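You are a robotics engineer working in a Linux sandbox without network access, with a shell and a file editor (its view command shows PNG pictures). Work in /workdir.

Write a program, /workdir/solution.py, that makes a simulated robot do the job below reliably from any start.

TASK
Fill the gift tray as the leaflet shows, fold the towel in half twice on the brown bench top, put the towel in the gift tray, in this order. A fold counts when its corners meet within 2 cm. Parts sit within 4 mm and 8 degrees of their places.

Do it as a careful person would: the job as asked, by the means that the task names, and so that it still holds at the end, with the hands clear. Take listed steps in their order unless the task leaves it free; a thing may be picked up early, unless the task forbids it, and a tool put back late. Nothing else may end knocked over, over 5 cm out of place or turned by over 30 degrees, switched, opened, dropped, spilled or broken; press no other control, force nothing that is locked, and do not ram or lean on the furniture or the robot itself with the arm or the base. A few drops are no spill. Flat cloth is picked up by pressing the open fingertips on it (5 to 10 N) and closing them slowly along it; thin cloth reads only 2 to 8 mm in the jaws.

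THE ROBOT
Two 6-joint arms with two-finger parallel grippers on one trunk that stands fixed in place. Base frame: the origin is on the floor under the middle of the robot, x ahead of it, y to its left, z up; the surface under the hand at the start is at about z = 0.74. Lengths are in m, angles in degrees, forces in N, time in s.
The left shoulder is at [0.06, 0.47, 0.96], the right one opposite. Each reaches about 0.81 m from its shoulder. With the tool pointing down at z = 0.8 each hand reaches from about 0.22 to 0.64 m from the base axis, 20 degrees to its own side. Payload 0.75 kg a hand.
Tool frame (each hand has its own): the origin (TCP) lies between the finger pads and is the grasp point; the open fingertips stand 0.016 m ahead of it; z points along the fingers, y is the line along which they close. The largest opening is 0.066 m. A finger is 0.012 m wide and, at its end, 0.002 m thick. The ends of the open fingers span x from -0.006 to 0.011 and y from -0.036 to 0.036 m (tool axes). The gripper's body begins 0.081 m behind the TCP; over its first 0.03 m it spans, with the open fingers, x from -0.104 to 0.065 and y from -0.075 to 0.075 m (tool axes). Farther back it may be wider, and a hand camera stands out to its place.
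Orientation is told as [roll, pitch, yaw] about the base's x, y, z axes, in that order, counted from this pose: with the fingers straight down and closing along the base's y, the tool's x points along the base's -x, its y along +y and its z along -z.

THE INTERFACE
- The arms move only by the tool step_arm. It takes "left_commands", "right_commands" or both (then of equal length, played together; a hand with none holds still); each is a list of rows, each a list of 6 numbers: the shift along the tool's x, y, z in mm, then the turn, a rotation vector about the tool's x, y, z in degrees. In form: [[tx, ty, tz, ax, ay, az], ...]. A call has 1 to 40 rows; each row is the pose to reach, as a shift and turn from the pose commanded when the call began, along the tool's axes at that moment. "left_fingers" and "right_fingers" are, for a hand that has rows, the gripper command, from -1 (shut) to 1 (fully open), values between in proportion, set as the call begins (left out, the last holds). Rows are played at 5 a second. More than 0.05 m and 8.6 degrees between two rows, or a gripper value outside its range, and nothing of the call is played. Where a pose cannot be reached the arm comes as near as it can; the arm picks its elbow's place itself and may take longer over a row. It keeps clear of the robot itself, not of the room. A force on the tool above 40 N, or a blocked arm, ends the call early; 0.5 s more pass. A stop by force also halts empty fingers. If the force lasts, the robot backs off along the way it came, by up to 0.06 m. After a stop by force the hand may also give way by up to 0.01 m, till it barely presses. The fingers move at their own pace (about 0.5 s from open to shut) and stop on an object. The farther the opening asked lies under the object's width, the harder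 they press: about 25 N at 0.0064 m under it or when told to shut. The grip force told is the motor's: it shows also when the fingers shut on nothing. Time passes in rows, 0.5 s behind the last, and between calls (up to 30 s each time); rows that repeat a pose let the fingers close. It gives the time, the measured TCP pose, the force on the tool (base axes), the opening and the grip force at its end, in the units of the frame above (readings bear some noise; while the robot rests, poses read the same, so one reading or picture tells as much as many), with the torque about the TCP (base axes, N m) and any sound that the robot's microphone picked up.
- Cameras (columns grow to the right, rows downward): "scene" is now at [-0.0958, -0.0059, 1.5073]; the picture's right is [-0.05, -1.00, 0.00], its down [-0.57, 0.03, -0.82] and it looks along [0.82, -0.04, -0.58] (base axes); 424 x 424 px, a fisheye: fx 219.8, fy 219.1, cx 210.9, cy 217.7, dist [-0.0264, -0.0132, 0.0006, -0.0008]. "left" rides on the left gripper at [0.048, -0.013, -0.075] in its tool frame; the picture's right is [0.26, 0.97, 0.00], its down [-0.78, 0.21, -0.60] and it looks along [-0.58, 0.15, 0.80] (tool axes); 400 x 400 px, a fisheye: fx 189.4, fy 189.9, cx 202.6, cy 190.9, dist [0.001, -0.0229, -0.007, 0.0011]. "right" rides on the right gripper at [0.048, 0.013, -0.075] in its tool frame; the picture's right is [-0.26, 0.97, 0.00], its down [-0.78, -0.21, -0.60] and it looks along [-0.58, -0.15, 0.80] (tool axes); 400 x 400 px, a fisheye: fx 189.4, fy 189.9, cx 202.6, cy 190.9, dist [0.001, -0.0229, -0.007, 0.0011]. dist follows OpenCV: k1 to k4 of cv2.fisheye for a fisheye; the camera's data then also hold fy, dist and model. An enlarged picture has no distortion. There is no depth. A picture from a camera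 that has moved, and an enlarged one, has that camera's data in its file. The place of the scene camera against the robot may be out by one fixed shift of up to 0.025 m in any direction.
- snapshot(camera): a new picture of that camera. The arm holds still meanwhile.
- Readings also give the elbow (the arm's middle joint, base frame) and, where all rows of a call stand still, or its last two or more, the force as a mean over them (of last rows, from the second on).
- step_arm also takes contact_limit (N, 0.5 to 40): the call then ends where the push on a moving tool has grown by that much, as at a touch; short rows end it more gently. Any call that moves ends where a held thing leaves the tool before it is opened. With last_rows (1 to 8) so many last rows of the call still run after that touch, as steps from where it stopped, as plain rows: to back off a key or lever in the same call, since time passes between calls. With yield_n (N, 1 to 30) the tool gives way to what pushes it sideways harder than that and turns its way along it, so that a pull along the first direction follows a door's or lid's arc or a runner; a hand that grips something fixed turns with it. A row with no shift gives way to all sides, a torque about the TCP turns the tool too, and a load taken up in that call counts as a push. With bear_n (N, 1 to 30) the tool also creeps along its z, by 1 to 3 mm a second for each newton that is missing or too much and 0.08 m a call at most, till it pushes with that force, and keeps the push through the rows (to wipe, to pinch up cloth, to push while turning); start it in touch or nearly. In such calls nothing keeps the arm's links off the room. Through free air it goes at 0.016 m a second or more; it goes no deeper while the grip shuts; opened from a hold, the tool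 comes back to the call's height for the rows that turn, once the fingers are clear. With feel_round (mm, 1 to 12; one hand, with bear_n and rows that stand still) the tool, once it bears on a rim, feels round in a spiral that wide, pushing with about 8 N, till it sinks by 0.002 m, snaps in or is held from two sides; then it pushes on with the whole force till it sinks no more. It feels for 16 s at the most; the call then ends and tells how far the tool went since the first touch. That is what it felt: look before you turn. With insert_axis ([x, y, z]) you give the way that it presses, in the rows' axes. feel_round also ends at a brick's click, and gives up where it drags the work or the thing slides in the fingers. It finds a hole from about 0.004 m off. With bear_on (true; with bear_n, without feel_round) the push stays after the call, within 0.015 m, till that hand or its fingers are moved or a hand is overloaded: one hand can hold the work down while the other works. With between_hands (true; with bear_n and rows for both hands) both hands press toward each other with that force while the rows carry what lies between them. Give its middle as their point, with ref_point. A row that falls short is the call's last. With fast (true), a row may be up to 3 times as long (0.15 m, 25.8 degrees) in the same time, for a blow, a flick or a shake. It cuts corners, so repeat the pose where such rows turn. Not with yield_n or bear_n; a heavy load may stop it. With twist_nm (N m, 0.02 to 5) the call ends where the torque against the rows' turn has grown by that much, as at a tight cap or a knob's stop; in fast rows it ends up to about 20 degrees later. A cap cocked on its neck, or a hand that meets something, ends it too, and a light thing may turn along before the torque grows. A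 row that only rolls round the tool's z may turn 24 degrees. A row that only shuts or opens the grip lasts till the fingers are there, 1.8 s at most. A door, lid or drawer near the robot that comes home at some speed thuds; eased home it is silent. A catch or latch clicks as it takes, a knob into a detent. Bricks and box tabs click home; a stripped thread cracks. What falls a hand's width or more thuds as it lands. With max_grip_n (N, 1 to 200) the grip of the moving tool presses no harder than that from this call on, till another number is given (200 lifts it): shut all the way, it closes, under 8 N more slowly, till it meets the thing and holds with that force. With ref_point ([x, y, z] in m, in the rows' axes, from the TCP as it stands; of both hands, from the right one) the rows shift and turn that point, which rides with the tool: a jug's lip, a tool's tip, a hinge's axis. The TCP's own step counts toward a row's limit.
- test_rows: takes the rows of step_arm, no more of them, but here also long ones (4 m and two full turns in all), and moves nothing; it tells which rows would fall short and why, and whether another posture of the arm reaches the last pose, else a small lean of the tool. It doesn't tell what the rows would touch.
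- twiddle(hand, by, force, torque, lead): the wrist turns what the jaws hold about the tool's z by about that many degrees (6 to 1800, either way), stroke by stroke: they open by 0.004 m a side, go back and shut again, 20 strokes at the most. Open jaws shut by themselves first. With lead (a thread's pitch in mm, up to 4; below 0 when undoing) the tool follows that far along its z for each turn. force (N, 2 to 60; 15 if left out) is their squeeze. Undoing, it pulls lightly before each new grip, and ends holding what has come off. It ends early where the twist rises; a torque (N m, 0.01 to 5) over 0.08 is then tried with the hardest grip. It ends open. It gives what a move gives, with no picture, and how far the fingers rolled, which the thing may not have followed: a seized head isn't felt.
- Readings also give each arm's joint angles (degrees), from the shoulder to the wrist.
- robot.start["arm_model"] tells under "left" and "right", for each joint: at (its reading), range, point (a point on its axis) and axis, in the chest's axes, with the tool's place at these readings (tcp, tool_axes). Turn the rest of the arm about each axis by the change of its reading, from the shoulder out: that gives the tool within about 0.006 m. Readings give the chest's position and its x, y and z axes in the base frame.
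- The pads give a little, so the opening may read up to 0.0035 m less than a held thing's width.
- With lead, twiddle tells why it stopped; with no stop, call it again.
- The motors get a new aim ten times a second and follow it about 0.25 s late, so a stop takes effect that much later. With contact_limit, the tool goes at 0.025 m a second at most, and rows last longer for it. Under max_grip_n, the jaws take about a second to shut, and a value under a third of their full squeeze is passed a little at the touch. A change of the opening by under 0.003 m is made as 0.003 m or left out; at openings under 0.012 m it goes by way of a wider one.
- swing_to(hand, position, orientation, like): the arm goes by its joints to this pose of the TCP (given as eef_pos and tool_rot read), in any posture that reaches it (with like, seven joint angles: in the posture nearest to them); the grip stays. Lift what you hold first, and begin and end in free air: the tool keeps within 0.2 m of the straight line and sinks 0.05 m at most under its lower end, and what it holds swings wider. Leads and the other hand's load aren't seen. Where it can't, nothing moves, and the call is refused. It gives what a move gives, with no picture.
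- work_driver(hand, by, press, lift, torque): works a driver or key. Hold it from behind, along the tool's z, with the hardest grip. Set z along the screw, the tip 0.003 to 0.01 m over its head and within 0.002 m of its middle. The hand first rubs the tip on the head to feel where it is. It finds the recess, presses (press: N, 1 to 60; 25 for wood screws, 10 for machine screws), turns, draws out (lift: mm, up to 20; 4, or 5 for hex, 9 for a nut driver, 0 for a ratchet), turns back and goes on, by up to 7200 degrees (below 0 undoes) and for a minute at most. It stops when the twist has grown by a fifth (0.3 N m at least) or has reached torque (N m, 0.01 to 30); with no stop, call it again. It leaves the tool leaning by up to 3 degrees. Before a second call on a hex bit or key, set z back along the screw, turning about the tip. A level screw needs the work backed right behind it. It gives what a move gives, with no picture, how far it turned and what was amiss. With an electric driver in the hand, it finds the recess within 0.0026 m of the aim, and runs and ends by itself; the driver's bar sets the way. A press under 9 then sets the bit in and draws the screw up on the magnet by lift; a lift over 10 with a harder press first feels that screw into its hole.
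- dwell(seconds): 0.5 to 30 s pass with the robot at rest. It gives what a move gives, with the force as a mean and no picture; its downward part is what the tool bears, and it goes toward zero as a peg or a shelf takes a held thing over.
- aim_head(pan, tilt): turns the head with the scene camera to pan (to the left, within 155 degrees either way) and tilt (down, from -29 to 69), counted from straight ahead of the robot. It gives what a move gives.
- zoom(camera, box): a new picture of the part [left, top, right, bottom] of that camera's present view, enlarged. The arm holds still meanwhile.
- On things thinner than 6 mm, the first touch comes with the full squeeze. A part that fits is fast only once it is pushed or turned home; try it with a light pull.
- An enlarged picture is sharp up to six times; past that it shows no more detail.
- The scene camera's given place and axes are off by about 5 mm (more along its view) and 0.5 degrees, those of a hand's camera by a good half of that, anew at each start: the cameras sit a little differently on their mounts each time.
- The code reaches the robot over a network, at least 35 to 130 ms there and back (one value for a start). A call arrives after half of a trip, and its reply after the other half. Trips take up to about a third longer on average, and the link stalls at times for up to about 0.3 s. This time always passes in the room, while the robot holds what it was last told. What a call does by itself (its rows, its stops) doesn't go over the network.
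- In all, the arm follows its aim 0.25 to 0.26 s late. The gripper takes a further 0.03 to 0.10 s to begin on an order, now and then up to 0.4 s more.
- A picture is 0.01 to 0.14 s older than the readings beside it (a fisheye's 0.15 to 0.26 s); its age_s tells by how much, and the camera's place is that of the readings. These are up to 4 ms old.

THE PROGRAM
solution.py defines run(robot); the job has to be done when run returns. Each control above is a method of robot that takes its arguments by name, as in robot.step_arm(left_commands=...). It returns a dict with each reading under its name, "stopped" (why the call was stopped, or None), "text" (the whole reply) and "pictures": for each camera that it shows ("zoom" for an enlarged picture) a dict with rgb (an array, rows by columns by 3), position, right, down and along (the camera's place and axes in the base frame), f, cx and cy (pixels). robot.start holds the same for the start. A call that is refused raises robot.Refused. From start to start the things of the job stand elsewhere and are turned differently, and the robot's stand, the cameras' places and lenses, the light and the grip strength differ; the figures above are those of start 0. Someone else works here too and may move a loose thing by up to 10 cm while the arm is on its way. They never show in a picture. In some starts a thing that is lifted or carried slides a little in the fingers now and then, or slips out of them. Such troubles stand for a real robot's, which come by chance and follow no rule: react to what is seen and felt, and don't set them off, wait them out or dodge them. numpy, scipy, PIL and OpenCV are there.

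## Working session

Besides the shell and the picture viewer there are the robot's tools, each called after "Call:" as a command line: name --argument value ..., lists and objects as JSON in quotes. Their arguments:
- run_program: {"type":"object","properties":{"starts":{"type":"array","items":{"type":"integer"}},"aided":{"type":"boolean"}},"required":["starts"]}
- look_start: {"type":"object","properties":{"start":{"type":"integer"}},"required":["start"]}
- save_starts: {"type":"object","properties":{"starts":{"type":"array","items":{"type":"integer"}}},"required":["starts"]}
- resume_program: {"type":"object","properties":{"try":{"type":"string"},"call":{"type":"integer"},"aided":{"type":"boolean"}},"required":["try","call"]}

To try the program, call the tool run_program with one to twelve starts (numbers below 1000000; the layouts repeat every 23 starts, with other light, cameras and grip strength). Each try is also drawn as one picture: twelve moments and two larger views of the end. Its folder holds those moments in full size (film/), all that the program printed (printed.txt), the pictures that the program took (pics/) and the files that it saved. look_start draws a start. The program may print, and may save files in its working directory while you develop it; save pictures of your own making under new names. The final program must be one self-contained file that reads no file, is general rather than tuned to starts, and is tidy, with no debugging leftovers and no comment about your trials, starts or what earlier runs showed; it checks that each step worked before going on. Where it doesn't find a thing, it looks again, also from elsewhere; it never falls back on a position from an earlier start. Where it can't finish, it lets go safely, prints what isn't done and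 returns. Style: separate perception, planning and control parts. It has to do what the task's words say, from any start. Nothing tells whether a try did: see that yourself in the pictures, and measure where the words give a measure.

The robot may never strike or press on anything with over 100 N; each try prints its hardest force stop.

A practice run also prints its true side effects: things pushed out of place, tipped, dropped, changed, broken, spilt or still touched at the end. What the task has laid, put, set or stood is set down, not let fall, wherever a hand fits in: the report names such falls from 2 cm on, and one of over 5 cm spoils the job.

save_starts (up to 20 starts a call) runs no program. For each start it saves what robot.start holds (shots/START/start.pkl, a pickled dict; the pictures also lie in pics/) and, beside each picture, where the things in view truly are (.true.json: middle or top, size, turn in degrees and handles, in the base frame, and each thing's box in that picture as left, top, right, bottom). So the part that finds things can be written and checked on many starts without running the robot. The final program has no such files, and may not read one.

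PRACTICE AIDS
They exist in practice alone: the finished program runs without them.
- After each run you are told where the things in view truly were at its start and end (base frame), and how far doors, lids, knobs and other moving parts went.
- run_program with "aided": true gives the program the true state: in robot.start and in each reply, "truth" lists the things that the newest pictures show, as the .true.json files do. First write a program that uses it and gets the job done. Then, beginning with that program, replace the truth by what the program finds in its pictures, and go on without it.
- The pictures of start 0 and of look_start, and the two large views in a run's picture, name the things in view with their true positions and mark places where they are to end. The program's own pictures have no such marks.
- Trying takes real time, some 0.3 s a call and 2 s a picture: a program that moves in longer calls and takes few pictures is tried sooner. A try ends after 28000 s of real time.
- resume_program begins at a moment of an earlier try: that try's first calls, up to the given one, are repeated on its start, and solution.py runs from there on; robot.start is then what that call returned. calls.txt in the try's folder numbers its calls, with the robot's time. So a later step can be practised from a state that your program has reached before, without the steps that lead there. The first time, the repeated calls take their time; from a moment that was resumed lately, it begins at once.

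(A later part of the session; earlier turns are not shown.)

View /workdir/start0/pics/000_scene.png

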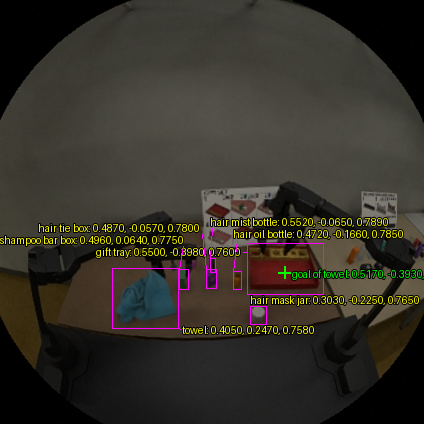

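```bash
cd /workdir; ls; wc -l src/*; cat src/37_cloth.py src/55_cloth_plans.py
```

```text
build.sh
exp
notes.txt
pics
runs
shots
solution.py
src
start0
tools
view
    13 src/00_head.py
   127 src/10_geometry.py
   391 src/20_models.py
   364 src/30_perception.py
    72 src/35_calibration.py
   156 src/37_cloth.py
   296 src/50_planning.py
   176 src/55_cloth_plans.py
   168 src/60_control.py
    69 src/62_cloth_hands.py
   166 src/65_looking.py
   272 src/70_filling.py
   143 src/75_folding.py
     8 src/90_run.py
     4 src/98_resume.py
   129 src/99_dev.py
  2554 total


# ======================================================================================
# Perception: the towel
# ======================================================================================

TOWEL_WIDTH, TOWEL_LENGTH = 0.252, 0.495


@dataclass
class Line:
    """A straight stretch of an outline, with the cloth on its left."""
    point: np.ndarray
    way: np.ndarray

    @property
    def inward(self):
        return np.cross(UP, self.way)

    def crossing(self, other):
        return self.point + self.way * cross2(other.point - self.point, other.way) / cross2(self.way, other.way)


def fit_line(points, way):
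    """The line through most of the points that runs roughly along `way`."""
    weights = np.ones(len(points))
    for softness in (0.006, 0.003, 0.002, 0.002):
        line = Line(weights @ points / weights.sum(), way)
        along, across = (points - line.point) @ way, (points - line.point) @ line.inward
        slope = (weights * along) @ across / ((weights * along) @ along + 1e-9)
        way = unit(way + slope * line.inward)
        weights = 1.0 / (1.0 + ((across - slope * along) / softness) ** 2)
    return Line(line.point, way)


@dataclass
class Corner:
    """A corner of an outline, with the bearings along which the outline comes and goes."""
    point: np.ndarray
    coming: float
    going: float
    index: int

    @property
    def inward(self):
        return self.going + np.pi / 2 - wrap(self.going - self.coming) / 2

    @property
    def skew(self):
        return abs(wrap(self.going - self.coming - np.pi / 2))


@dataclass
class Hem:
    """A short edge of the towel from corner to corner, with the cloth on its left."""
    start: np.ndarray
    end: np.ndarray

    @property
    def middle(self):
        return (self.start + self.end) / 2

    @property
    def length(self):
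        return float(np.linalg.norm(self.end - self.start))

    @property
    def facing(self):
        """The bearing from the edge into the cloth."""
        return wrap(bearing(self.end - self.start) + np.pi / 2)

    @property
    def site(self):
        return frame(self.middle, about_z(self.facing))


class Outline:
    """The outline, counter-clockwise, of the towel's largest patch or of that `near` a point.

    It is taken to lie `height` over the bench, and is `sure` where nothing hides its outside.
    """

    CELL, STEP = 0.0015, 0.002
    LOW, HIGH = np.array([0.10, -0.55]), np.array([0.95, 0.85])

    def __init__(self, view, height=0.004, near=None):
        xs, ys = (np.arange(low, high, self.CELL) for low, high in zip(self.LOW, self.HIGH))
        grid = np.stack(np.broadcast_arrays(xs, ys[:, None], BENCH_Z + height), -1).astype(np.float32)
        at = view.project(grid)
        seen = np.uint8(sample(view.open, at) > 0.99)
        cloth = np.uint8(sample(view.colour("blue"), at) > 0.3) * seen
        cloth = cv2.morphologyEx(cv2.morphologyEx(cloth, cv2.MORPH_OPEN, disc(1)), cv2.MORPH_CLOSE, disc(2))
        contours = cv2.findContours(cloth, cv2.RETR_EXTERNAL, cv2.CHAIN_APPROX_NONE)[0]
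        contour = max((each for each in contours if cv2.contourArea(each) * self.CELL ** 2 > 0.0006),
                      key=cv2.contourArea if near is None else lambda each: cv2.pointPolygonTest(
                          each, ((near[:2] - self.LOW) / self.CELL).tolist(), True),
                      default=np.zeros((1, 1, 2), np.int32))
        self.area = cv2.contourArea(contour) * self.CELL ** 2
        cells = contour[::-1 if cv2.contourArea(contour, True) < 0 else 1, 0].astype(float)
        cells = gaussian_filter1d(cells, 1.5, axis=0, mode="wrap")
        marks = np.r_[0.0, np.cumsum(np.linalg.norm(np.roll(cells, -1, axis=0) - cells, axis=1))]
        steps = np.arange(0.0, marks[-1] + 1e-9, self.STEP / self.CELL)
        cells = np.array([np.interp(steps, marks, np.r_[column, column[0]]) for column in cells.T]).T
        self.points = np.c_[self.LOW + cells * self.CELL, np.full(len(cells), BENCH_Z)]
        self.sure = sample(cv2.erode(seen, disc(3)), cells[None])[0] > 0

    def side(self, start, end, reach=0.015):
        """The line of the outline that runs near the way between two points, or None."""
        guess = Line((start + end) / 2, unit((end - start) * [1.0, 1.0, 0.0]))
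        ways = unit(np.roll(self.points, -3, axis=0) - np.roll(self.points, 3, axis=0))
        offsets = self.points - guess.point
        near = (self.sure & (np.abs(offsets @ guess.way) < np.linalg.norm(end - start) / 2)
                & (np.abs(offsets @ guess.inward) < reach) & (ways @ guess.way > 0.85))
        return fit_line(self.points[near], guess.way) if near.sum() >= 6 else None

    def corners(self, leg=0.03):
        """The corners that are about square."""
        count, span = len(self.points), int(leg / self.STEP)
        coming = self.points - np.roll(self.points, span, axis=0)
        going = np.roll(coming, -span, axis=0)
        turns = np.arctan2(cross2(coming, going), np.sum(coming * going, axis=1))
        peaks = (turns > 0.8) & (turns == maximum_filter1d(turns, 2 * span + 1, mode="wrap"))
        corners = []
        for index in np.flatnonzero(peaks):
            legs = [(index + sign * np.arange(3, span + 4)) % count for sign in (-1, 1)]
            if all(self.sure[each[:span * 2 // 3]].all() for each in legs):
                first, second = (fit_line(self.points[each[self.sure[each]]], unit(way[index]))
                                 for each, way in zip(legs, (coming, going)))
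                corners.append(Corner(first.crossing(second), bearing(first.way),
                                      bearing(second.way), index))
        return [corner for corner in corners if corner.skew < 0.6
                and np.linalg.norm(corner.point - self.points[corner.index]) < 0.015]

    def hems(self):
        """The stretches between two corners that may be a short edge, the likeliest first."""
        found = []
        for first, second in itertools.permutations(self.corners(), 2):
            hem = Hem(first.point, second.point)
            stretch = np.roll(self.points, -first.index, axis=0)[
                :(second.index - first.index) % len(self.points)]
            bulge = np.abs((stretch - hem.start) @ heading(hem.facing)).max()
            if 0.19 < hem.length < 0.28 and bulge < 0.022:
                found.append((abs(hem.length - TOWEL_WIDTH) + bulge
                              + 0.03 * (first.skew + second.skew), hem))
        return [hem for _, hem in sorted(found, key=lambda each: each[0])]

    def quadrangle(self):
        """The corners of a towel that lies as a rectangle, the near edge's first; or None."""
        box = cv2.boxPoints(cv2.minAreaRect(np.float32(self.points[:, :2])))
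        box = np.c_[box, np.full(4, BENCH_Z)]
        box = np.roll(box, -np.argmin(box[:, 0] + np.roll(box[:, 0], -1)), axis=0)
        sides = [self.side(a + 0.1 * (b - a), b + 0.1 * (a - b), 0.03)
                 for a, b in zip(box, np.roll(box, -1, axis=0))]
        if any(side is None for side in sides):
            return None
        return np.array([sides[index - 1].crossing(side) for index, side in enumerate(sides)])


# ======================================================================================
# Planning: holding, carrying and laying cloth
# ======================================================================================

FINGERTIPS = np.array([[0.010, 0.0, 0.016], [-0.004, 0.0, 0.018]])
HAND_BODY = np.vstack([scattered(piece, 0.022) for piece in BODY + finger_pieces(0.04)[1::2]])
HEM_SPREAD = 0.110
NIP_DEPTH, NIP_OPENING, NIP_ROLL = 0.034, 0.046, np.radians(4.0)
NEAR_INSET, FAR_INSET, SQUARE_DEPTH = 0.02, 0.04, 0.246


@dataclass
class Hold:
    """Where the fingertips are, and the bearing of the ridge of cloth between them.

    To pinch, the jaws have to close along a `level` line; else the tool may lean any way.
    """
    point: np.ndarray
    ridge: float
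    level: bool = False

    def at_height(self, height):
        return Hold(np.r_[self.point[:2], BENCH_Z + height], self.ridge)


def tips_of(tool):
    """The point under the middle of the fingertips, level with their lowest end."""
    tips = apply(tool, FINGERTIPS)
    return np.r_[tips[:, :2].mean(0), tips[:, 2].min()]


def on_tips(point, axes):
    return frame(point - tips_of(frame(axes=axes)), axes)


def plan_hold(room, hand, hold):
    """The least strained tool pose for a hold, and its cost, which is inf if there is none."""
    radial = bearing(hold.point - CHAINS[hand].shoulder)
    height = hold.point[2] - BENCH_Z
    best = None, np.inf
    for swerve in [hold.ridge - radial] if hold.level else np.radians([0, 30, -30, 60, -60]):
        extra = 0.0 if hold.level else 0.1 * swerve ** 2
        if best[1] < extra + 0.25 and not hold.level:
            break
        options = []
        for lean in np.radians(np.arange(-45, 47 + 35 * ramp(height, 0.04, 0.11), 3.0)):
            pose = on_tips(hold.point, tool_axes(radial + swerve, lean, hold.ridge - radial - swerve))
            joints = room.calibration.joints(hand, pose)
            reach = CHAINS[hand].margin(joints)
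            if reach > 0.03:
                options.append((extra + 0.2 * lean ** 2 + 4 * max(0.0, 0.35 - reach) ** 2
                                + 100 * max(0.0, 0.1 - reach), pose, joints))
        for cost, pose, joints in sorted(options, key=lambda option: option[0]):
            if cost < best[1]:
                gap = room.arm_gap(hand, joints, HAND_BODY)
                cost += 60 * max(0.0, 0.02 - gap) if gap > 0.005 else np.inf
                best = min(best, (pose, cost), key=lambda option: option[1])
    return best


def holds_cost(room, holds):
    return sum(plan_hold(room, hand, hold)[1] for hand, hold in holds.items())


def plan_sweep(room, tools, keys, step):
    """For each hand, rows of tool poses from where it is through its holds, or None.

    Each key gives a hold for every hand; the hands pass their holds at the same moments.
    """
    ways = {hand: [tools[hand], *(plan_hold(room, hand, key[hand])[0] for key in keys)]
            for hand in keys[0]}
    if any(pose is None for way in ways.values() for pose in way):
        return None
    legs = {hand: np.array([difference(b, a) for a, b in itertools.pairwise(way)])
            for hand, way in ways.items()}
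    marks = np.r_[0.0, np.cumsum(np.max([
        np.linalg.norm(leg[:, :3], axis=1) + 0.15 * np.linalg.norm(leg[:, 3:], axis=1) + 1e-6
        for leg in legs.values()], axis=0))]
    stations = np.interp(eased(int(marks[-1] / step) + 2) * marks[-1], marks, np.arange(len(marks)))
    indices = np.minimum(stations.astype(int), len(keys) - 1)
    return {hand: [nudged(way[index], (station - index) * legs[hand][index])
                   for index, station in zip(indices, stations)] for hand, way in ways.items()}


def nip_hold(point, inward):
    """The pinch that folds up a corner: one finger comes down on it, the other just outside."""
    return Hold(point + (NIP_DEPTH - NIP_OPENING / 2) * heading(inward), inward - np.pi / 2, True)


def hem_holds(site, ahead, height):
    """Both hands at the corners of a short edge, `ahead` of a site along its x."""
    return {hand: Hold(apply(site, [ahead, SIDE[hand] * HEM_SPREAD, height]),
                       yaw_of(site) - np.pi / 2 - SIDE[hand] * np.pi / 4) for hand in HANDS}


def crease_holds(site, half, ahead, height):
    """Both hands on a crease that runs along a site's y, `ahead` of it along its x."""
    return {hand: Hold(apply(site, [ahead, SIDE[hand] * half, height]), yaw_of(site) + np.pi / 2)
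            for hand in HANDS}


def middle_pinches(near, far):
    """The pinches that raise a square's middle line, from the middles of two of its edges."""
    way = unit(far - near)
    return {"right": Hold(near + NEAR_INSET * way, bearing(way), True),
            "left": Hold(far - FAR_INSET * way, bearing(way), True)}


# Ways of the hands as (ahead, height): laying half of the hanging towel down, bringing the
# other half back over it, and laying down the square that hangs from its middle line.
HANGING = (-0.03, 0.515)
LAYING = ((0.0, 0.49), (0.06, 0.455), (0.16, 0.345), (0.26, 0.229))
RETURNING = ((0.113, 0.10), (0.053, 0.04), (0.022, 0.009))
DOUBLING = ((0.0, 0.135), (0.01, 0.10), (0.04, 0.085), (0.07, 0.05), (0.10, 0.022), (0.12, 0.012))


def crowding(room, site, depth, half):
    """The cost of laying cloth so near to things."""
    grid = np.array(list(itertools.product(np.linspace(0, depth, 9), np.linspace(-half, half, 9), [0.01])))
    return 60 * max(0.0, 0.03 - room.thing_gap(apply(site, grid)))


def square_cost(room, site):
    """The cost of finishing both folds once the towel's short edge lies at this site."""
    near, far = apply(site, [[-0.01, 0.0, 0.0], [SQUARE_DEPTH - 0.01, 0.0, 0.0]])
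    return (holds_cost(room, middle_pinches(near, far)) + crowding(room, site, 0.26, TOWEL_WIDTH / 2)
            + holds_cost(room, hem_holds(site, *RETURNING[-1])))


def plan_first_site(room, bench_edge):
    """Where the towel's short edge is best laid, given that it may land a little off; or None."""
    best, least = None, np.inf
    for turn, y, x in itertools.product(np.radians([15, 24, 6]), (0.06, 0.08, 0.04, 0.02, 0.10),
                                        (0.0, 0.025)):
        x += max(0.285, bench_edge + 0.03 + np.sin(turn) * TOWEL_WIDTH / 2)
        site = frame([x, y, BENCH_Z], about_z(turn))
        cost = holds_cost(room, hem_holds(site, *LAYING[-1]))
        for error in (0.015, -0.015):
            if cost < least:
                cost += square_cost(room, nudged(site, [0.0, error, 0.0, 0.0, 0.0, -4 * error])) / 2
        if cost < least:
            best, least = site, cost
    return best


def plan_drag(room, hem, anchor):
    """The hold to which the left hand drags a hem's start, so that the right reaches its end.

    The flat end of the towel swings round so that its long edge points away from the `anchor`.
    """
    best, least = None, np.inf
    for x, y in itertools.product((0.235, 0.265, 0.295), np.arange(-0.08, 0.11, 0.03)):
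        point = np.array([x, y, BENCH_Z])
        way = bearing(point - anchor) + np.pi / 2
        drag = Hold(point + 0.02 * UP, way - np.pi / 4)
        cost = plan_hold(room, "left", drag)[1] + 0.3 * np.linalg.norm(point - hem.start) + sum(
            plan_hold(room, "right", nip_hold(point + 0.235 * heading(way + error),
                                              way + error + 0.7 * np.pi))[1] for error in (-0.1, 0.1))
        if cost < least:
            best, least = drag, cost
    return best


def plan_second_site(room, bench_edge, half):
    """Where the open edges of the twice folded towel are best laid, or None."""
    best, least = None, np.inf
    for turn, y in itertools.product(np.radians([0, -15, -30]), (0.06, 0.03, 0.09, 0.0)):
        site = frame([max(0.29, bench_edge + 0.035 - np.sin(turn) * 0.125), y, BENCH_Z], about_z(turn))
        cost = (holds_cost(room, crease_holds(site, half, *DOUBLING[-1]))
                + crowding(room, site, 0.14, SQUARE_DEPTH / 2) + 0.5 * turn ** 2
                + plan_hold(room, "right", Hold(apply(site, [0.06, 0.0, 0.0]), turn + np.pi / 2, True))[1])
        if cost < least:
            best, least = site, cost
    return best
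```

```bash
cd /workdir; cat src/62_cloth_hands.py src/75_folding.py src/90_run.py src/99_dev.py
```

```text
class ClothHands:
    """Pinches cloth up, carries it and lets it go."""

    def __init__(self, place):
        self.place, self.room, self.arms = place, place.room, place.arms

    def tips(self, hand):
        return tips_of(self.arms.tool(hand))

    def holds(self, hand):
        return 0.0012 < self.arms.opening(hand) < 0.03

    def pose(self, hand, hold):
        pose = plan_hold(self.room, hand, hold)[0]
        if pose is None:
            raise Setback(f"the {hand} hand does not reach the towel")
        return pose

    def hover(self, hand, hold, opening, height):
        self.place.travel(hand, shifted(self.pose(hand, hold), height * UP), opening)

    def pinch(self, hand, hold, opening, thickness=0.0, roll=0.0, tolerance=0.006):
        """Presses the open fingertips on the cloth and shuts them along it.

        With a `roll`, the finger on the left of the ridge is the higher one.
        """
        axes = rotation(roll * heading(hold.ridge)) @ self.pose(hand, hold)[:3, :3]
        pose = on_tips(hold.point + opening / 2 * np.sin(roll) * UP, axes)
        pressing = {"bear_n": 6.5, "insert_axis": (axes.T @ -UP).tolist()}
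        across = heading(hold.ridge + np.pi / 2)
        aim = shifted(pose, 0.002 * unit((CHAINS[hand].shoulder - hold.point) * [1.0, 1.0, 0.0]))
        self.arms.sink(hand, aim, (0.045 + thickness,))
        for _ in range(3):
            self.arms.sink(hand, aim, (0.022 + thickness, 0.008 + thickness))
            self.arms.grip({hand: opening}, 5, **pressing)
            drift = (self.arms.tool(hand) - pose)[:3, 3] @ across
            note("  pressed", hand, 1000 * drift, 1000 * (self.tips(hand) - hold.point))
            if abs(drift) < tolerance:
                break
            self.arms.line(hand, shifted(self.arms.tool(hand), 0.03 * UP), 0.015)
            aim = shifted(aim, -0.8 * drift * across)
        self.arms.grip({hand: 0.0}, 7, max_grip_n=40, **pressing)
        note("  pinched", hand, self.arms.opening(hand), "tilt", np.degrees(np.arccos(-axes[2, 2])), "reach", np.degrees(self.room.reach(hand, pose)))
        self.arms.line(hand, shifted(self.arms.tool(hand), 0.012 * UP), 0.008)
        if not self.holds(hand):
            raise Setback(f"the {hand} hand did not get hold of the towel")

    def carry(self, keys, step=0.015):
        """Takes the hands through their holds."""
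        paths = plan_sweep(self.room, {hand: self.arms.tool(hand) for hand in keys[0]}, keys, step)
        if paths is None:
            raise Setback("the hands cannot carry the towel that way")
        self.arms.trace(paths)
        note("  at", [(round(np.degrees(min(self.room.reach(h, p) for p in paths[h]))), self.arms.opening(h), (1000 * (self.tips(h) - [0, 0, BENCH_Z])).round().astype(int).tolist()) for h in paths])
        if not all(map(self.holds, paths)):
            raise Setback("the towel slipped from the fingers")

    def shift(self, shifts, step):
        self.arms.trace({hand: pose_line(self.arms.tool(hand), shifted(self.arms.tool(hand), shift), step)
                         for hand, shift in shifts.items()})

    def let_go(self, hands, opening, strokes=None):
        """Opens the hands, strokes the cloth flat with them if asked to, and lifts them."""
        self.arms.grip(dict.fromkeys(hands, opening), 4)
        if strokes:
            self.shift(strokes, 0.008)
        self.shift(dict.fromkeys(hands, 0.07 * UP), 0.015)


# ======================================================================================
# The job: folding the towel and laying it in the tray
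# ======================================================================================

class Folding:
    """Folds the towel in half twice."""

    def __init__(self, place):
        self.place, self.room, self.arms, self.eyes = place, place.room, place.arms, place.eyes
        self.hands = ClothHands(place)

    def outline(self, around=None, height=0.004):
        """The towel's outline in a close view of these points, or of wherever it is."""
        if around is None:
            around = Outline(self.eyes.glance("scene")).points
        bounds = box_corners(np.min(around, axis=0) - [0.05, 0.05, 0], np.max(around, axis=0) + [0.05, 0.05, 0.02])
        outline = Outline(self.eyes.close_up("scene", bounds), height)
        check_towel()
        return outline

    def hem_at(self, site, height=0.004):
        """The short edge that lies about at a site, or None."""
        around = apply(site, box_corners([-0.04, -0.17, 0.0], [0.15, 0.17, 0.0]))
        hems = [hem for hem in self.outline(around, height).hems()
                if np.linalg.norm(hem.middle - site[:3, 3]) < 0.12
                and abs(wrap(hem.facing - yaw_of(site))) < 0.6]
        note("hem", [(h.start[:2] * 1000, h.end[:2] * 1000, round(h.length, 3), round(np.degrees(h.facing))) for h in hems])
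        return hems[0] if hems else None

    def corner_near(self, hand, point, inward, height, doubt):
        """The corner that the hand's camera sees within `doubt` of a point."""
        self.hands.hover(hand, nip_hold(point, inward), NIP_OPENING, height)
        corners = Outline(self.eyes.glance(hand), near=point).corners()
        note("corner", hand, point * 1000, np.degrees(inward), [(c.point[:2] * 1000, round(np.degrees(c.inward)), round(np.degrees(c.skew))) for c in corners])
        check_towel()
        corners = [corner for corner in corners if np.linalg.norm(corner.point - point) < doubt
                   and abs(wrap(corner.inward - inward)) < 0.8]
        if not corners:
            raise Setback("the towel's corner is not where it should be")
        return min(corners, key=lambda corner: np.linalg.norm(corner.point - point))

    def nip(self, hand, point, inward):
        corner = self.corner_near(hand, point, inward, 0.07, 0.025)
        self.hands.pinch(hand, nip_hold(corner.point, inward), NIP_OPENING, roll=NIP_ROLL)

    def take_hem(self, outline):
        """Takes a short edge by both its corners."""
        hems = outline.hems()
        note("hems", [(h.start[:2] * 1000, h.end[:2] * 1000, round(h.length, 3), round(np.degrees(h.facing))) for h in hems])
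        if not hems:
            raise Setback("no short edge of the towel lies open")
        hem = hems[0]
        self.nip("left", hem.start, hem.facing - np.pi / 4)
        drag = plan_drag(self.room, hem, hem.start + 0.25 * heading(hem.facing))
        self.hands.carry([{"left": drag}], 0.012)
        way = drag.ridge + np.pi / 4
        corner = self.corner_near("right", drag.at_height(0.0).point + 0.235 * heading(way),
                                  way + 0.7 * np.pi, 0.13, 0.1)
        self.nip("right", corner.point, corner.inward)

    def hang(self, site):
        """Lifts the towel by its short edge till it hangs free over the site."""
        left, right = map(self.hands.tips, HANDS)
        start = Hem(left, right).site
        start[2, 3] = BENCH_Z
        change = difference(site, start)
        keys = [hem_holds(nudged(start, share * change + [0, aside, 0, 0, 0, 0]), 0.0, height)
                for share, aside, height in ((0.0, 0.03, 0.12), (0.25, 0.05, 0.25), (0.6, 0.04, 0.38))]
        self.hands.carry([*keys, hem_holds(site, *HANGING)], 0.018)

    def lay_half(self, site):
        """Lays the lower half of the hanging towel on the bench. Returns the site of its edge."""
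        aim = site
        hem = self.hem_at(site, 0.03)
        if hem is not None:
            aside = (site[:3, 3] - hem.middle) @ site[:3, 1]
            aim = shifted(site, aside * site[:3, 1])
        self.hands.carry([hem_holds(nudged(aim, share * difference(site, aim)), *key)
                          for share, key in zip((0, 0, 0, 0.5, 1), (HANGING, *LAYING))])
        hem = self.hem_at(site)
        if hem is None:
            raise Setback("the towel's lower edge does not lie straight")
        note("site", site[:2, 3] * 1000, np.degrees(yaw_of(site)), "cost", square_cost(self.room, hem.site))
        return hem.site

    def fold_once(self, outline):
        site = plan_first_site(self.room, self.eyes.bench_edge)
        self.take_hem(outline)
        self.hang(site)
        site = self.lay_half(site)
        self.hands.carry([hem_holds(site, *RETURNING[0])])
        hem = self.hem_at(site)
        site = site if hem is None else hem.site
        self.hands.carry([hem_holds(site, *key) for key in RETURNING[1:]], 0.012)
        self.hands.let_go(HANDS, 0.014, {hand: 0.03 * unit(site[:3, :2] @ [-1.0, SIDE[hand]])
                                         for hand in HANDS})
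        self.place.park(*HANDS)

    def pinch_middle(self, hand, square):
        """Pinches up the square's middle line at the edge from square[0] to square[1]."""
        inset, inward = (NEAR_INSET if hand == "right" else FAR_INSET), unit(square[2:].mean(0) - square[:2].mean(0))
        ridge = bearing(-SIDE[hand] * inward)
        point = square[:2].mean(0) + inset * inward
        self.hands.hover(hand, Hold(point, ridge, True), 0.06, 0.11)
        outline = Outline(self.eyes.glance(hand), 0.014)
        sides = [outline.side(square[0] + 0.12 * inward, square[0], 0.045),
                 outline.side(square[1], square[1] + 0.12 * inward, 0.045)]
        edge = outline.side(square[0], square[1], 0.04)
        if edge is None or any(side is None for side in sides):
            raise Setback("the towel is not where it was")
        level = Line(edge.point + (inset - (hand == "left") * 0.008) * edge.inward, np.cross(inward, UP))
        ends = [level.crossing(side) for side in sides]
        note("middle", hand, point * 1000, np.mean(ends, axis=0) * 1000, np.linalg.norm(ends[0] - ends[1]))
        check_towel()
        self.hands.pinch(hand, Hold(np.mean(ends, axis=0), ridge, True), 0.06, 0.006, tolerance=0.003)

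    def fold_again(self, square):
        self.pinch_middle("right", square)
        self.pinch_middle("left", np.roll(square, 2, axis=0))
        left, right = map(self.hands.tips, HANDS)
        start = levelled(frame((left + right) / 2, about_z(bearing(left - right) - np.pi / 2)))
        half = np.linalg.norm(left - right) / 2 - 0.001
        site = plan_second_site(self.room, self.eyes.bench_edge, half)
        self.hands.carry([crease_holds(start, half, 0.0, 0.06)] + [
            crease_holds(nudged(start, share * difference(site, start)), half, *DOUBLING[0])
            for share in (0.0, 0.33, 0.67, 1.0)], 0.012)
        self.outline(apply(site, box_corners([0, -0.13, 0], [0.1, 0.13, 0.1])))
        self.hands.carry([crease_holds(site, half, *key) for key in DOUBLING[1:]], 0.012)
        self.hands.let_go(HANDS, 0.04)
        self.place.park(*HANDS)

    def run(self):
        self.place.park(*HANDS)
        self.fold_once(self.outline())
        square = self.outline(height=0.008).quadrangle()
        note("SQUARE", square[:, :2].ravel() * 1000, np.linalg.norm(square - np.roll(square, -1, axis=0), axis=1) * 1000)
        check_folds()
        self.fold_again(square)
        packet = self.outline(height=0.015).quadrangle()
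        note("PACKET", packet[:, :2].ravel() * 1000, np.linalg.norm(packet - np.roll(packet, -1, axis=0), axis=1) * 1000)
        check_folds()


def run(robot):
    place = Workplace(robot)
    place.survey()
    check_all(place)
    Filling(place).run()
    Folding(place).run()


# ---- development only ----
import pickle, traceback, time, zlib
np.set_printoptions(precision=1, suppress=True, linewidth=170)
DEV = {"log": [], "t": 0.0, "truth": {}}


def note(*a):
    print("[%d %.0fs]" % (len(DEV["log"]) - 1, DEV["t"]), *[round(float(x), 4) if isinstance(x, (float, np.floating)) else x for x in a], file=DEV.setdefault("file", None) or DEV.__setitem__("file", open("notes.txt", "w")) or DEV["file"], flush=True)


def print(*a, _print=print, **k):
    _print(*a, **k)
    if "file" not in k:
        note(*a)


def true_of(thing):
    t = DEV["truth"].get(getattr(thing, "name", "gift tray"))
    if t is None:
        return None
    return frame(np.array(t["centre"]) - thing.middle, about_z(np.radians(t["yaw"]))), t.get("tilt")


def check(thing, pose):
    t = true_of(thing)
    if t:
        note("   truth-est", getattr(thing, "name", "tray"), (apply(t[0], thing.middle) - apply(pose, thing.middle)) * 1000,
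             "" if getattr(thing, "round", False) else round(np.degrees(wrap(yaw_of(t[0]) - yaw_of(pose), np.pi)), 1), "tilt", t[1])


def check_seat(part):
    t, tr = true_of(part), true_of(TRAY)
    if t and tr:
        d = inverse(tr[0] @ TRAY.seat(part)) @ t[0]
        note("   true in seat", part.name, d[:3, 3] * 1000, "" if part.round else round(np.degrees(wrap(yaw_of(d), np.pi)), 1), "tilt", t[1])


def check_towel():
    t = DEV["truth"].get("towel")
    if t:
        note("   towel", (np.array(t["own_corners"]) * 1000 - [0, 0, 740]).round().astype(int).tolist())


def check_folds():
    t = DEV["truth"].get("towel")
    if t:
        c = np.array(t["own_corners"])[:, :2] * 1000
        note("   GAPS 14 23 | 12 34 13 24", [round(np.linalg.norm(c[a] - c[b])) for a, b in ((0, 3), (1, 2), (0, 1), (2, 3), (0, 2), (1, 3))], "open", t.get("lies_open"), "top", t.get("top_z"))


def check_all(place):
    for k, v in place.calibration.errors.items():
        note("calib", k, np.r_[np.degrees(v[:6]), v[6:12] * 1000, np.degrees(v[12:])] if len(v) > 6 else v * 1000)
    for thing, pose in place.room.poses.items():
        if thing is not LEAFLET:
            check(thing, pose)


class Logged:
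    def __init__(self, robot):
        self.robot, self.start, self.Refused = robot, robot.start, robot.Refused
        self.keep("start", {}, robot.start)

    def keep(self, name, kw, r):
        DEV["t"] = r.get("time_s", DEV["t"])
        for t in r.get("truth") or []:
            if "centre" in t:
                DEV["truth"][t["name"]] = t
        r = dict(r)
        r["pictures"] = {c: {**p, "rgb": cv2.imencode(".png", np.asarray(p["rgb"]))[1]} for c, p in r.get("pictures", {}).items()}
        if DEV.get("place"):
            r["errors"] = {k: v.copy() for k, v in DEV["place"].calibration.errors.items()}
            r["command"] = {k: v.copy() for k, v in DEV["place"].arms.command.items()}
            r["extra"] = copy.deepcopy(DEV.get("extra"))
            r["room"] = {getattr(k, "name", "tray"): v.copy() for k, v in DEV["place"].room.poses.items()}
        DEV["log"].append((name, kw, r))

    def __getattr__(self, name):
        def call(**kw):
            r = getattr(self.robot, name)(**kw)
            self.keep(name, copy.deepcopy(kw), r)
            return r
        return call


_init = Workplace.__init__


def _logged_init(self, robot):
    _init(self, robot)
    DEV["place"] = self


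Workplace.__init__ = _logged_init
_run = run


def resumed(robot):
    state = RESUME[min(RESUME, key=lambda k: abs(k[0] - robot.start["time_s"]) + 1000 * np.abs(np.subtract(k[1], robot.start["left_eef_pos"])).sum())]
    DEV["log"][0][2]["base"] = state
    robot.start = {**robot.start, "pictures": {c: robot.snapshot(camera=c)["pictures"][c] for c in ("scene", *HANDS)}}
    place = Workplace(robot)
    place.calibration.mounts, place.calibration.errors = state["mounts"], state["errors"]
    named = {"tray": TRAY, **{p.name: p for p in (*PARTS, LEAFLET)}}
    place.room.poses = {named[k]: v for k, v in state["room"].items() if k in named}
    place.eyes.balances = dict(state["balances"])
    if state.get("command"):
        place.arms.command = dict(state["command"])
        for hand in HANDS:
            place.arms._learn(hand)
    DEV["extra"] = state.get("extra") or {}
    place.eyes.bench_edge = spot_bench_edge(place.eyes.glance("scene"))
    return place


def run(robot):
    t0 = time.time()
    try:
        if robot.start["time_s"] > 1:
            experiment(resumed(Logged(robot)))
        else:
            _run(Logged(robot))
    except Exception:
        print(" | ".join(l.strip()[20:] if "File" in l else l for l in traceback.format_exc().splitlines() if "File" in l or not l.startswith(" "))[-300:])
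    finally:
        note("real", time.time() - t0, "cpu", time.process_time())
        pickle.dump(DEV["log"], open("log.pkl", "wb"))
```

```bash
cd /workdir; ls exp; cat exp/u2.py exp/v1.py exp/v2.py exp/p.py
```

```text
e1.py
e2.py
lib.py
p.py
t1.py
t10.py
t11.py
t12.py
t2.py
t3.py
t4.py
t5.py
t6.py
t7.py
t8.py
t9.py
tlib.py
u1.py
u2.py
u3.py
u4.py
v1.py
v2.py
w1.py
w2.py
rad = np.radians


def C():
    return np.array(DEV["truth"]["towel"]["own_corners"])


def peek(f, tag=""):
    f.eyes.close_up("scene", box_corners((0.27, -0.12, 0.74), (0.52, 0.2, 0.85)))
    c = C()
    note(tag, (c * 1000 - [0, 0, 740]).round().astype(int).tolist(), "tips", [(1000 * (f.hands.tips(h) - [0, 0, BENCH_Z])).round().astype(int).tolist() for h in HANDS], [f.arms.opening(h) for h in HANDS])


def lengths(f, tag):
    peek(f, tag)
    c, t = C(), f.hands.tips("right")
    u = unit((c[0] - c[1]) * [1, 1, 0])
    note("   left/right", ((c[[0, 3]] - t) @ u * 1000).round(), ((t - c[[1, 2]]) @ u * 1000).round())


def experiment(place):
    f = Folding(place)
    square = f.outline(height=0.008).quadrangle()
    f.pinch_middle("right", square)
    lengths(f, "near")
    f.pinch_middle("left", np.roll(square, 2, axis=0))
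    lengths(f, "far")
    left, right = map(f.hands.tips, HANDS)
    start = levelled(frame((left + right) / 2, about_z(bearing(left - right) - np.pi / 2)))
    half = np.linalg.norm(left - right) / 2 - 0.001
    site = frame([0.40, 0.04, BENCH_Z])
    f.hands.carry([crease_holds(start, half, 0.0, 0.06)] + [
        crease_holds(nudged(start, share * difference(site, start)), half, 0.0, 0.145)
        for share in (0.0, 0.33, 0.67, 1.0)], 0.012)
    peek(f, "hang")
    place.eyes.glance("right")
    place.eyes.glance("left")


def nip2(f, hand, point, inward, opening=0.054, depth=0.040, flip=0.0):
    f.hands.hover(hand, Hold(nip_hold(point, inward).point, inward - np.pi / 2 + flip, True), opening, 0.07)
    corners = Outline(f.eyes.glance(hand), 0.008, near=point).corners()
    note("corner", hand, point * 1000, np.degrees(inward), [(c.point[:2] * 1000, round(np.degrees(c.inward)), round(np.degrees(c.skew))) for c in corners])
    corner = min(corners, key=lambda c: np.linalg.norm(c.point - point))
    assert np.linalg.norm(corner.point - point) < 0.03
    hold = Hold(corner.point + (depth - opening / 2) * heading(inward), inward - np.pi / 2 + flip, True)
    f.hands.pinch(hand, hold, opening, 0.006, roll=NIP_ROLL * np.cos(flip))
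    f.eyes.glance(hand)


def peek(f, tag=""):
    f.eyes.close_up("scene", box_corners((0.27, -0.1, 0.74), (0.6, 0.25, 0.82)))
    c = C()
    note(tag, (c * 1000 - [0, 0, 740]).round().astype(int).tolist(), "tips", [(1000 * (f.hands.tips(h) - [0, 0, BENCH_Z])).round().astype(int).tolist() for h in HANDS], [f.arms.opening(h) for h in HANDS])


def experiment(place):
    f = Folding(place)
    sq = f.outline(height=0.008).quadrangle()   # near-left, near-right, far-right, far-left
    note("square", sq[:, :2].ravel() * 1000)
    yaw = bearing(sq[2:].mean(0) - sq[:2].mean(0))
    ax, ay = heading(yaw), heading(yaw + np.pi / 2)
    nip2(f, "right", sq[0], yaw - rad(33), flip=np.pi)
    f.hands.shift({"right": np.array([0.015, -0.005, 0.0])}, 0.01)
    peek(f, "near")
    nip2(f, "left", sq[3], yaw - rad(135), flip=np.pi)
    peek(f, "far")
    c = C() * [1, 1, 0] + BENCH_Z * UP
    sq[2] += c[1] - sq[1]
    sq[1] = (c[1] + c[2]) / 2
    ax, ay = heading(yaw), heading(yaw + np.pi / 2)
    starts = {"left": sq[2] + 0.014 * (ay - ax), "right": sq[1] + 0.014 * (ay + ax)}
    ends = {"left": sq[3] + 0.014 * (-ay - ax), "right": sq[0] + 0.014 * (-ay + ax)}
    starts, ends = {h: f.hands.tips(h) * [1, 1, 0] + BENCH_Z * UP for h in HANDS}, starts
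    def key(share, height):
        return {h: Hold(starts[h] + share * (ends[h] - starts[h]) + height * UP,
                        yaw - SIDE[h] * rad(45) * (1 - 2 * share)) for h in HANDS}
    f.hands.carry([key(0.1, 0.045), key(0.3, 0.09), key(0.5, 0.108)], 0.012)
    peek(f, "apex")
    f.hands.carry([key(0.7, 0.095), key(0.87, 0.06)], 0.012)
    peek(f, "down")
    f.hands.carry([key(0.97, 0.035), key(1.0, 0.018)], 0.01)
    peek(f, "low")
    place.eyes.glance("right")
    f.arms.grip(dict.fromkeys(HANDS, 0.018), 4)
    peek(f, "open")
    f.hands.shift({h: 0.03 * unit(-ay + SIDE[h] * ax) for h in HANDS}, 0.008)
    peek(f, "stroked")
    f.hands.shift(dict.fromkeys(HANDS, 0.07 * UP), 0.015)
    peek(f, "off")
    check_folds()
    place.eyes.glance("right")


def peek(f, tag=""):
    f.eyes.close_up("scene", box_corners((0.27, -0.1, 0.74), (0.5, 0.13, 0.80)))
    c = C()
    note(tag, (c * 1000 - [0, 0, 740]).round().astype(int).tolist(), "tips", [(1000 * (f.hands.tips(h) - [0, 0, BENCH_Z])).round().astype(int).tolist() for h in HANDS], [f.arms.opening(h) for h in HANDS])


def sweep(f, ways, step=0.012):
    ways = {h: [f.arms.tool(h)] + w for h, w in ways.items()}
    n = len(next(iter(ways.values()))) - 1
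    legs = {hand: np.array([difference(b, a) for a, b in itertools.pairwise(way)]) for hand, way in ways.items()}
    marks = np.r_[0.0, np.cumsum(np.max([np.linalg.norm(leg[:, :3], axis=1) + 0.15 * np.linalg.norm(leg[:, 3:], axis=1) + 1e-6 for leg in legs.values()], axis=0))]
    stations = np.interp(eased(int(marks[-1] / step) + 2) * marks[-1], marks, np.arange(len(marks)))
    indices = np.minimum(stations.astype(int), n - 1)
    paths = {hand: [nudged(way[i], (s - i) * legs[hand][i]) for i, s in zip(indices, stations)] for hand, way in ways.items()}
    reach = [round(np.degrees(min(f.room.reach(h, p) for p in paths[h]))) for h in ways]
    gap = [round(1000 * min(f.room.arm_gap(h, f.room.calibration.joints(h, p), HAND_BODY) for p in paths[h])) for h in ways]
    if min(reach) < 8 or min(gap) < 8:
        note("reach", reach, "gap", gap)
    assert min(reach) > 2 and min(gap) > 2
    f.arms.trace(paths)


def experiment(place):
    f = Folding(place)
    peek(f, "start")
    c = C()
    yaw = rad(6)
    ax, ay = heading(yaw), heading(yaw + np.pi / 2)
    corner = (c[1] + c[2]) / 2 * [1, 1, 0] + BENCH_Z * UP
    def go(keys):
        ways = {h: [] for h in HANDS}
        for s, z, turn, lean in keys:
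            base = corner + (0.126 - s) * ay + z * UP
            ways["left"].append(f.hands.pose("left", Hold(base + 0.215 * ax, yaw + rad(turn))))
            ridge = yaw - rad(turn)
            if lean is None:
                ways["right"].append(f.hands.pose("right", Hold(base + DX * ax, ridge)))
            else:
                ways["right"].append(on_tips(base + DX * ax, tool_axes(ridge + np.pi / 2, rad(lean), -np.pi / 2)))
        sweep(f, ways)
    go([(-0.088, 0.05, -35, None), (-0.055, 0.085, -18, None), (-0.01, 0.10, 0, None)])
    peek(f, "apex")
    c = C()
    corner = (c[1] + c[2]) / 2 * [1, 1, 0] + BENCH_Z * UP
    go([(0.035, 0.08, 15, 12), (0.07, 0.055, 25, 22)])
    peek(f, "down")
    go([(S, H, 28, LEAN)])
    peek(f, "low")
    place.eyes.glance("right")
    f.arms.grip(dict.fromkeys(HANDS, 0.018), 4)
    peek(f, "open")
    f.hands.shift({"right": -0.03 * heading(yaw + rad(55)) + 0.012 * UP, "left": 0.02 * heading(yaw - rad(55)) + 0.012 * UP}, 0.008)
    peek(f, "back")
    f.hands.shift(dict.fromkeys(HANDS, 0.07 * UP), 0.015)
    place.eyes.glance("right")
    place.park(*HANDS)
    peek(f, "off")
    check_folds()
    q = f.outline(height=0.015).quadrangle()
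    note("PACKET", q[:, :2].ravel() * 1000, np.linalg.norm(q - np.roll(q, -1, axis=0), axis=1) * 1000)
DX, S, H, LEAN = 0.015, 0.092, 0.03, 27
```

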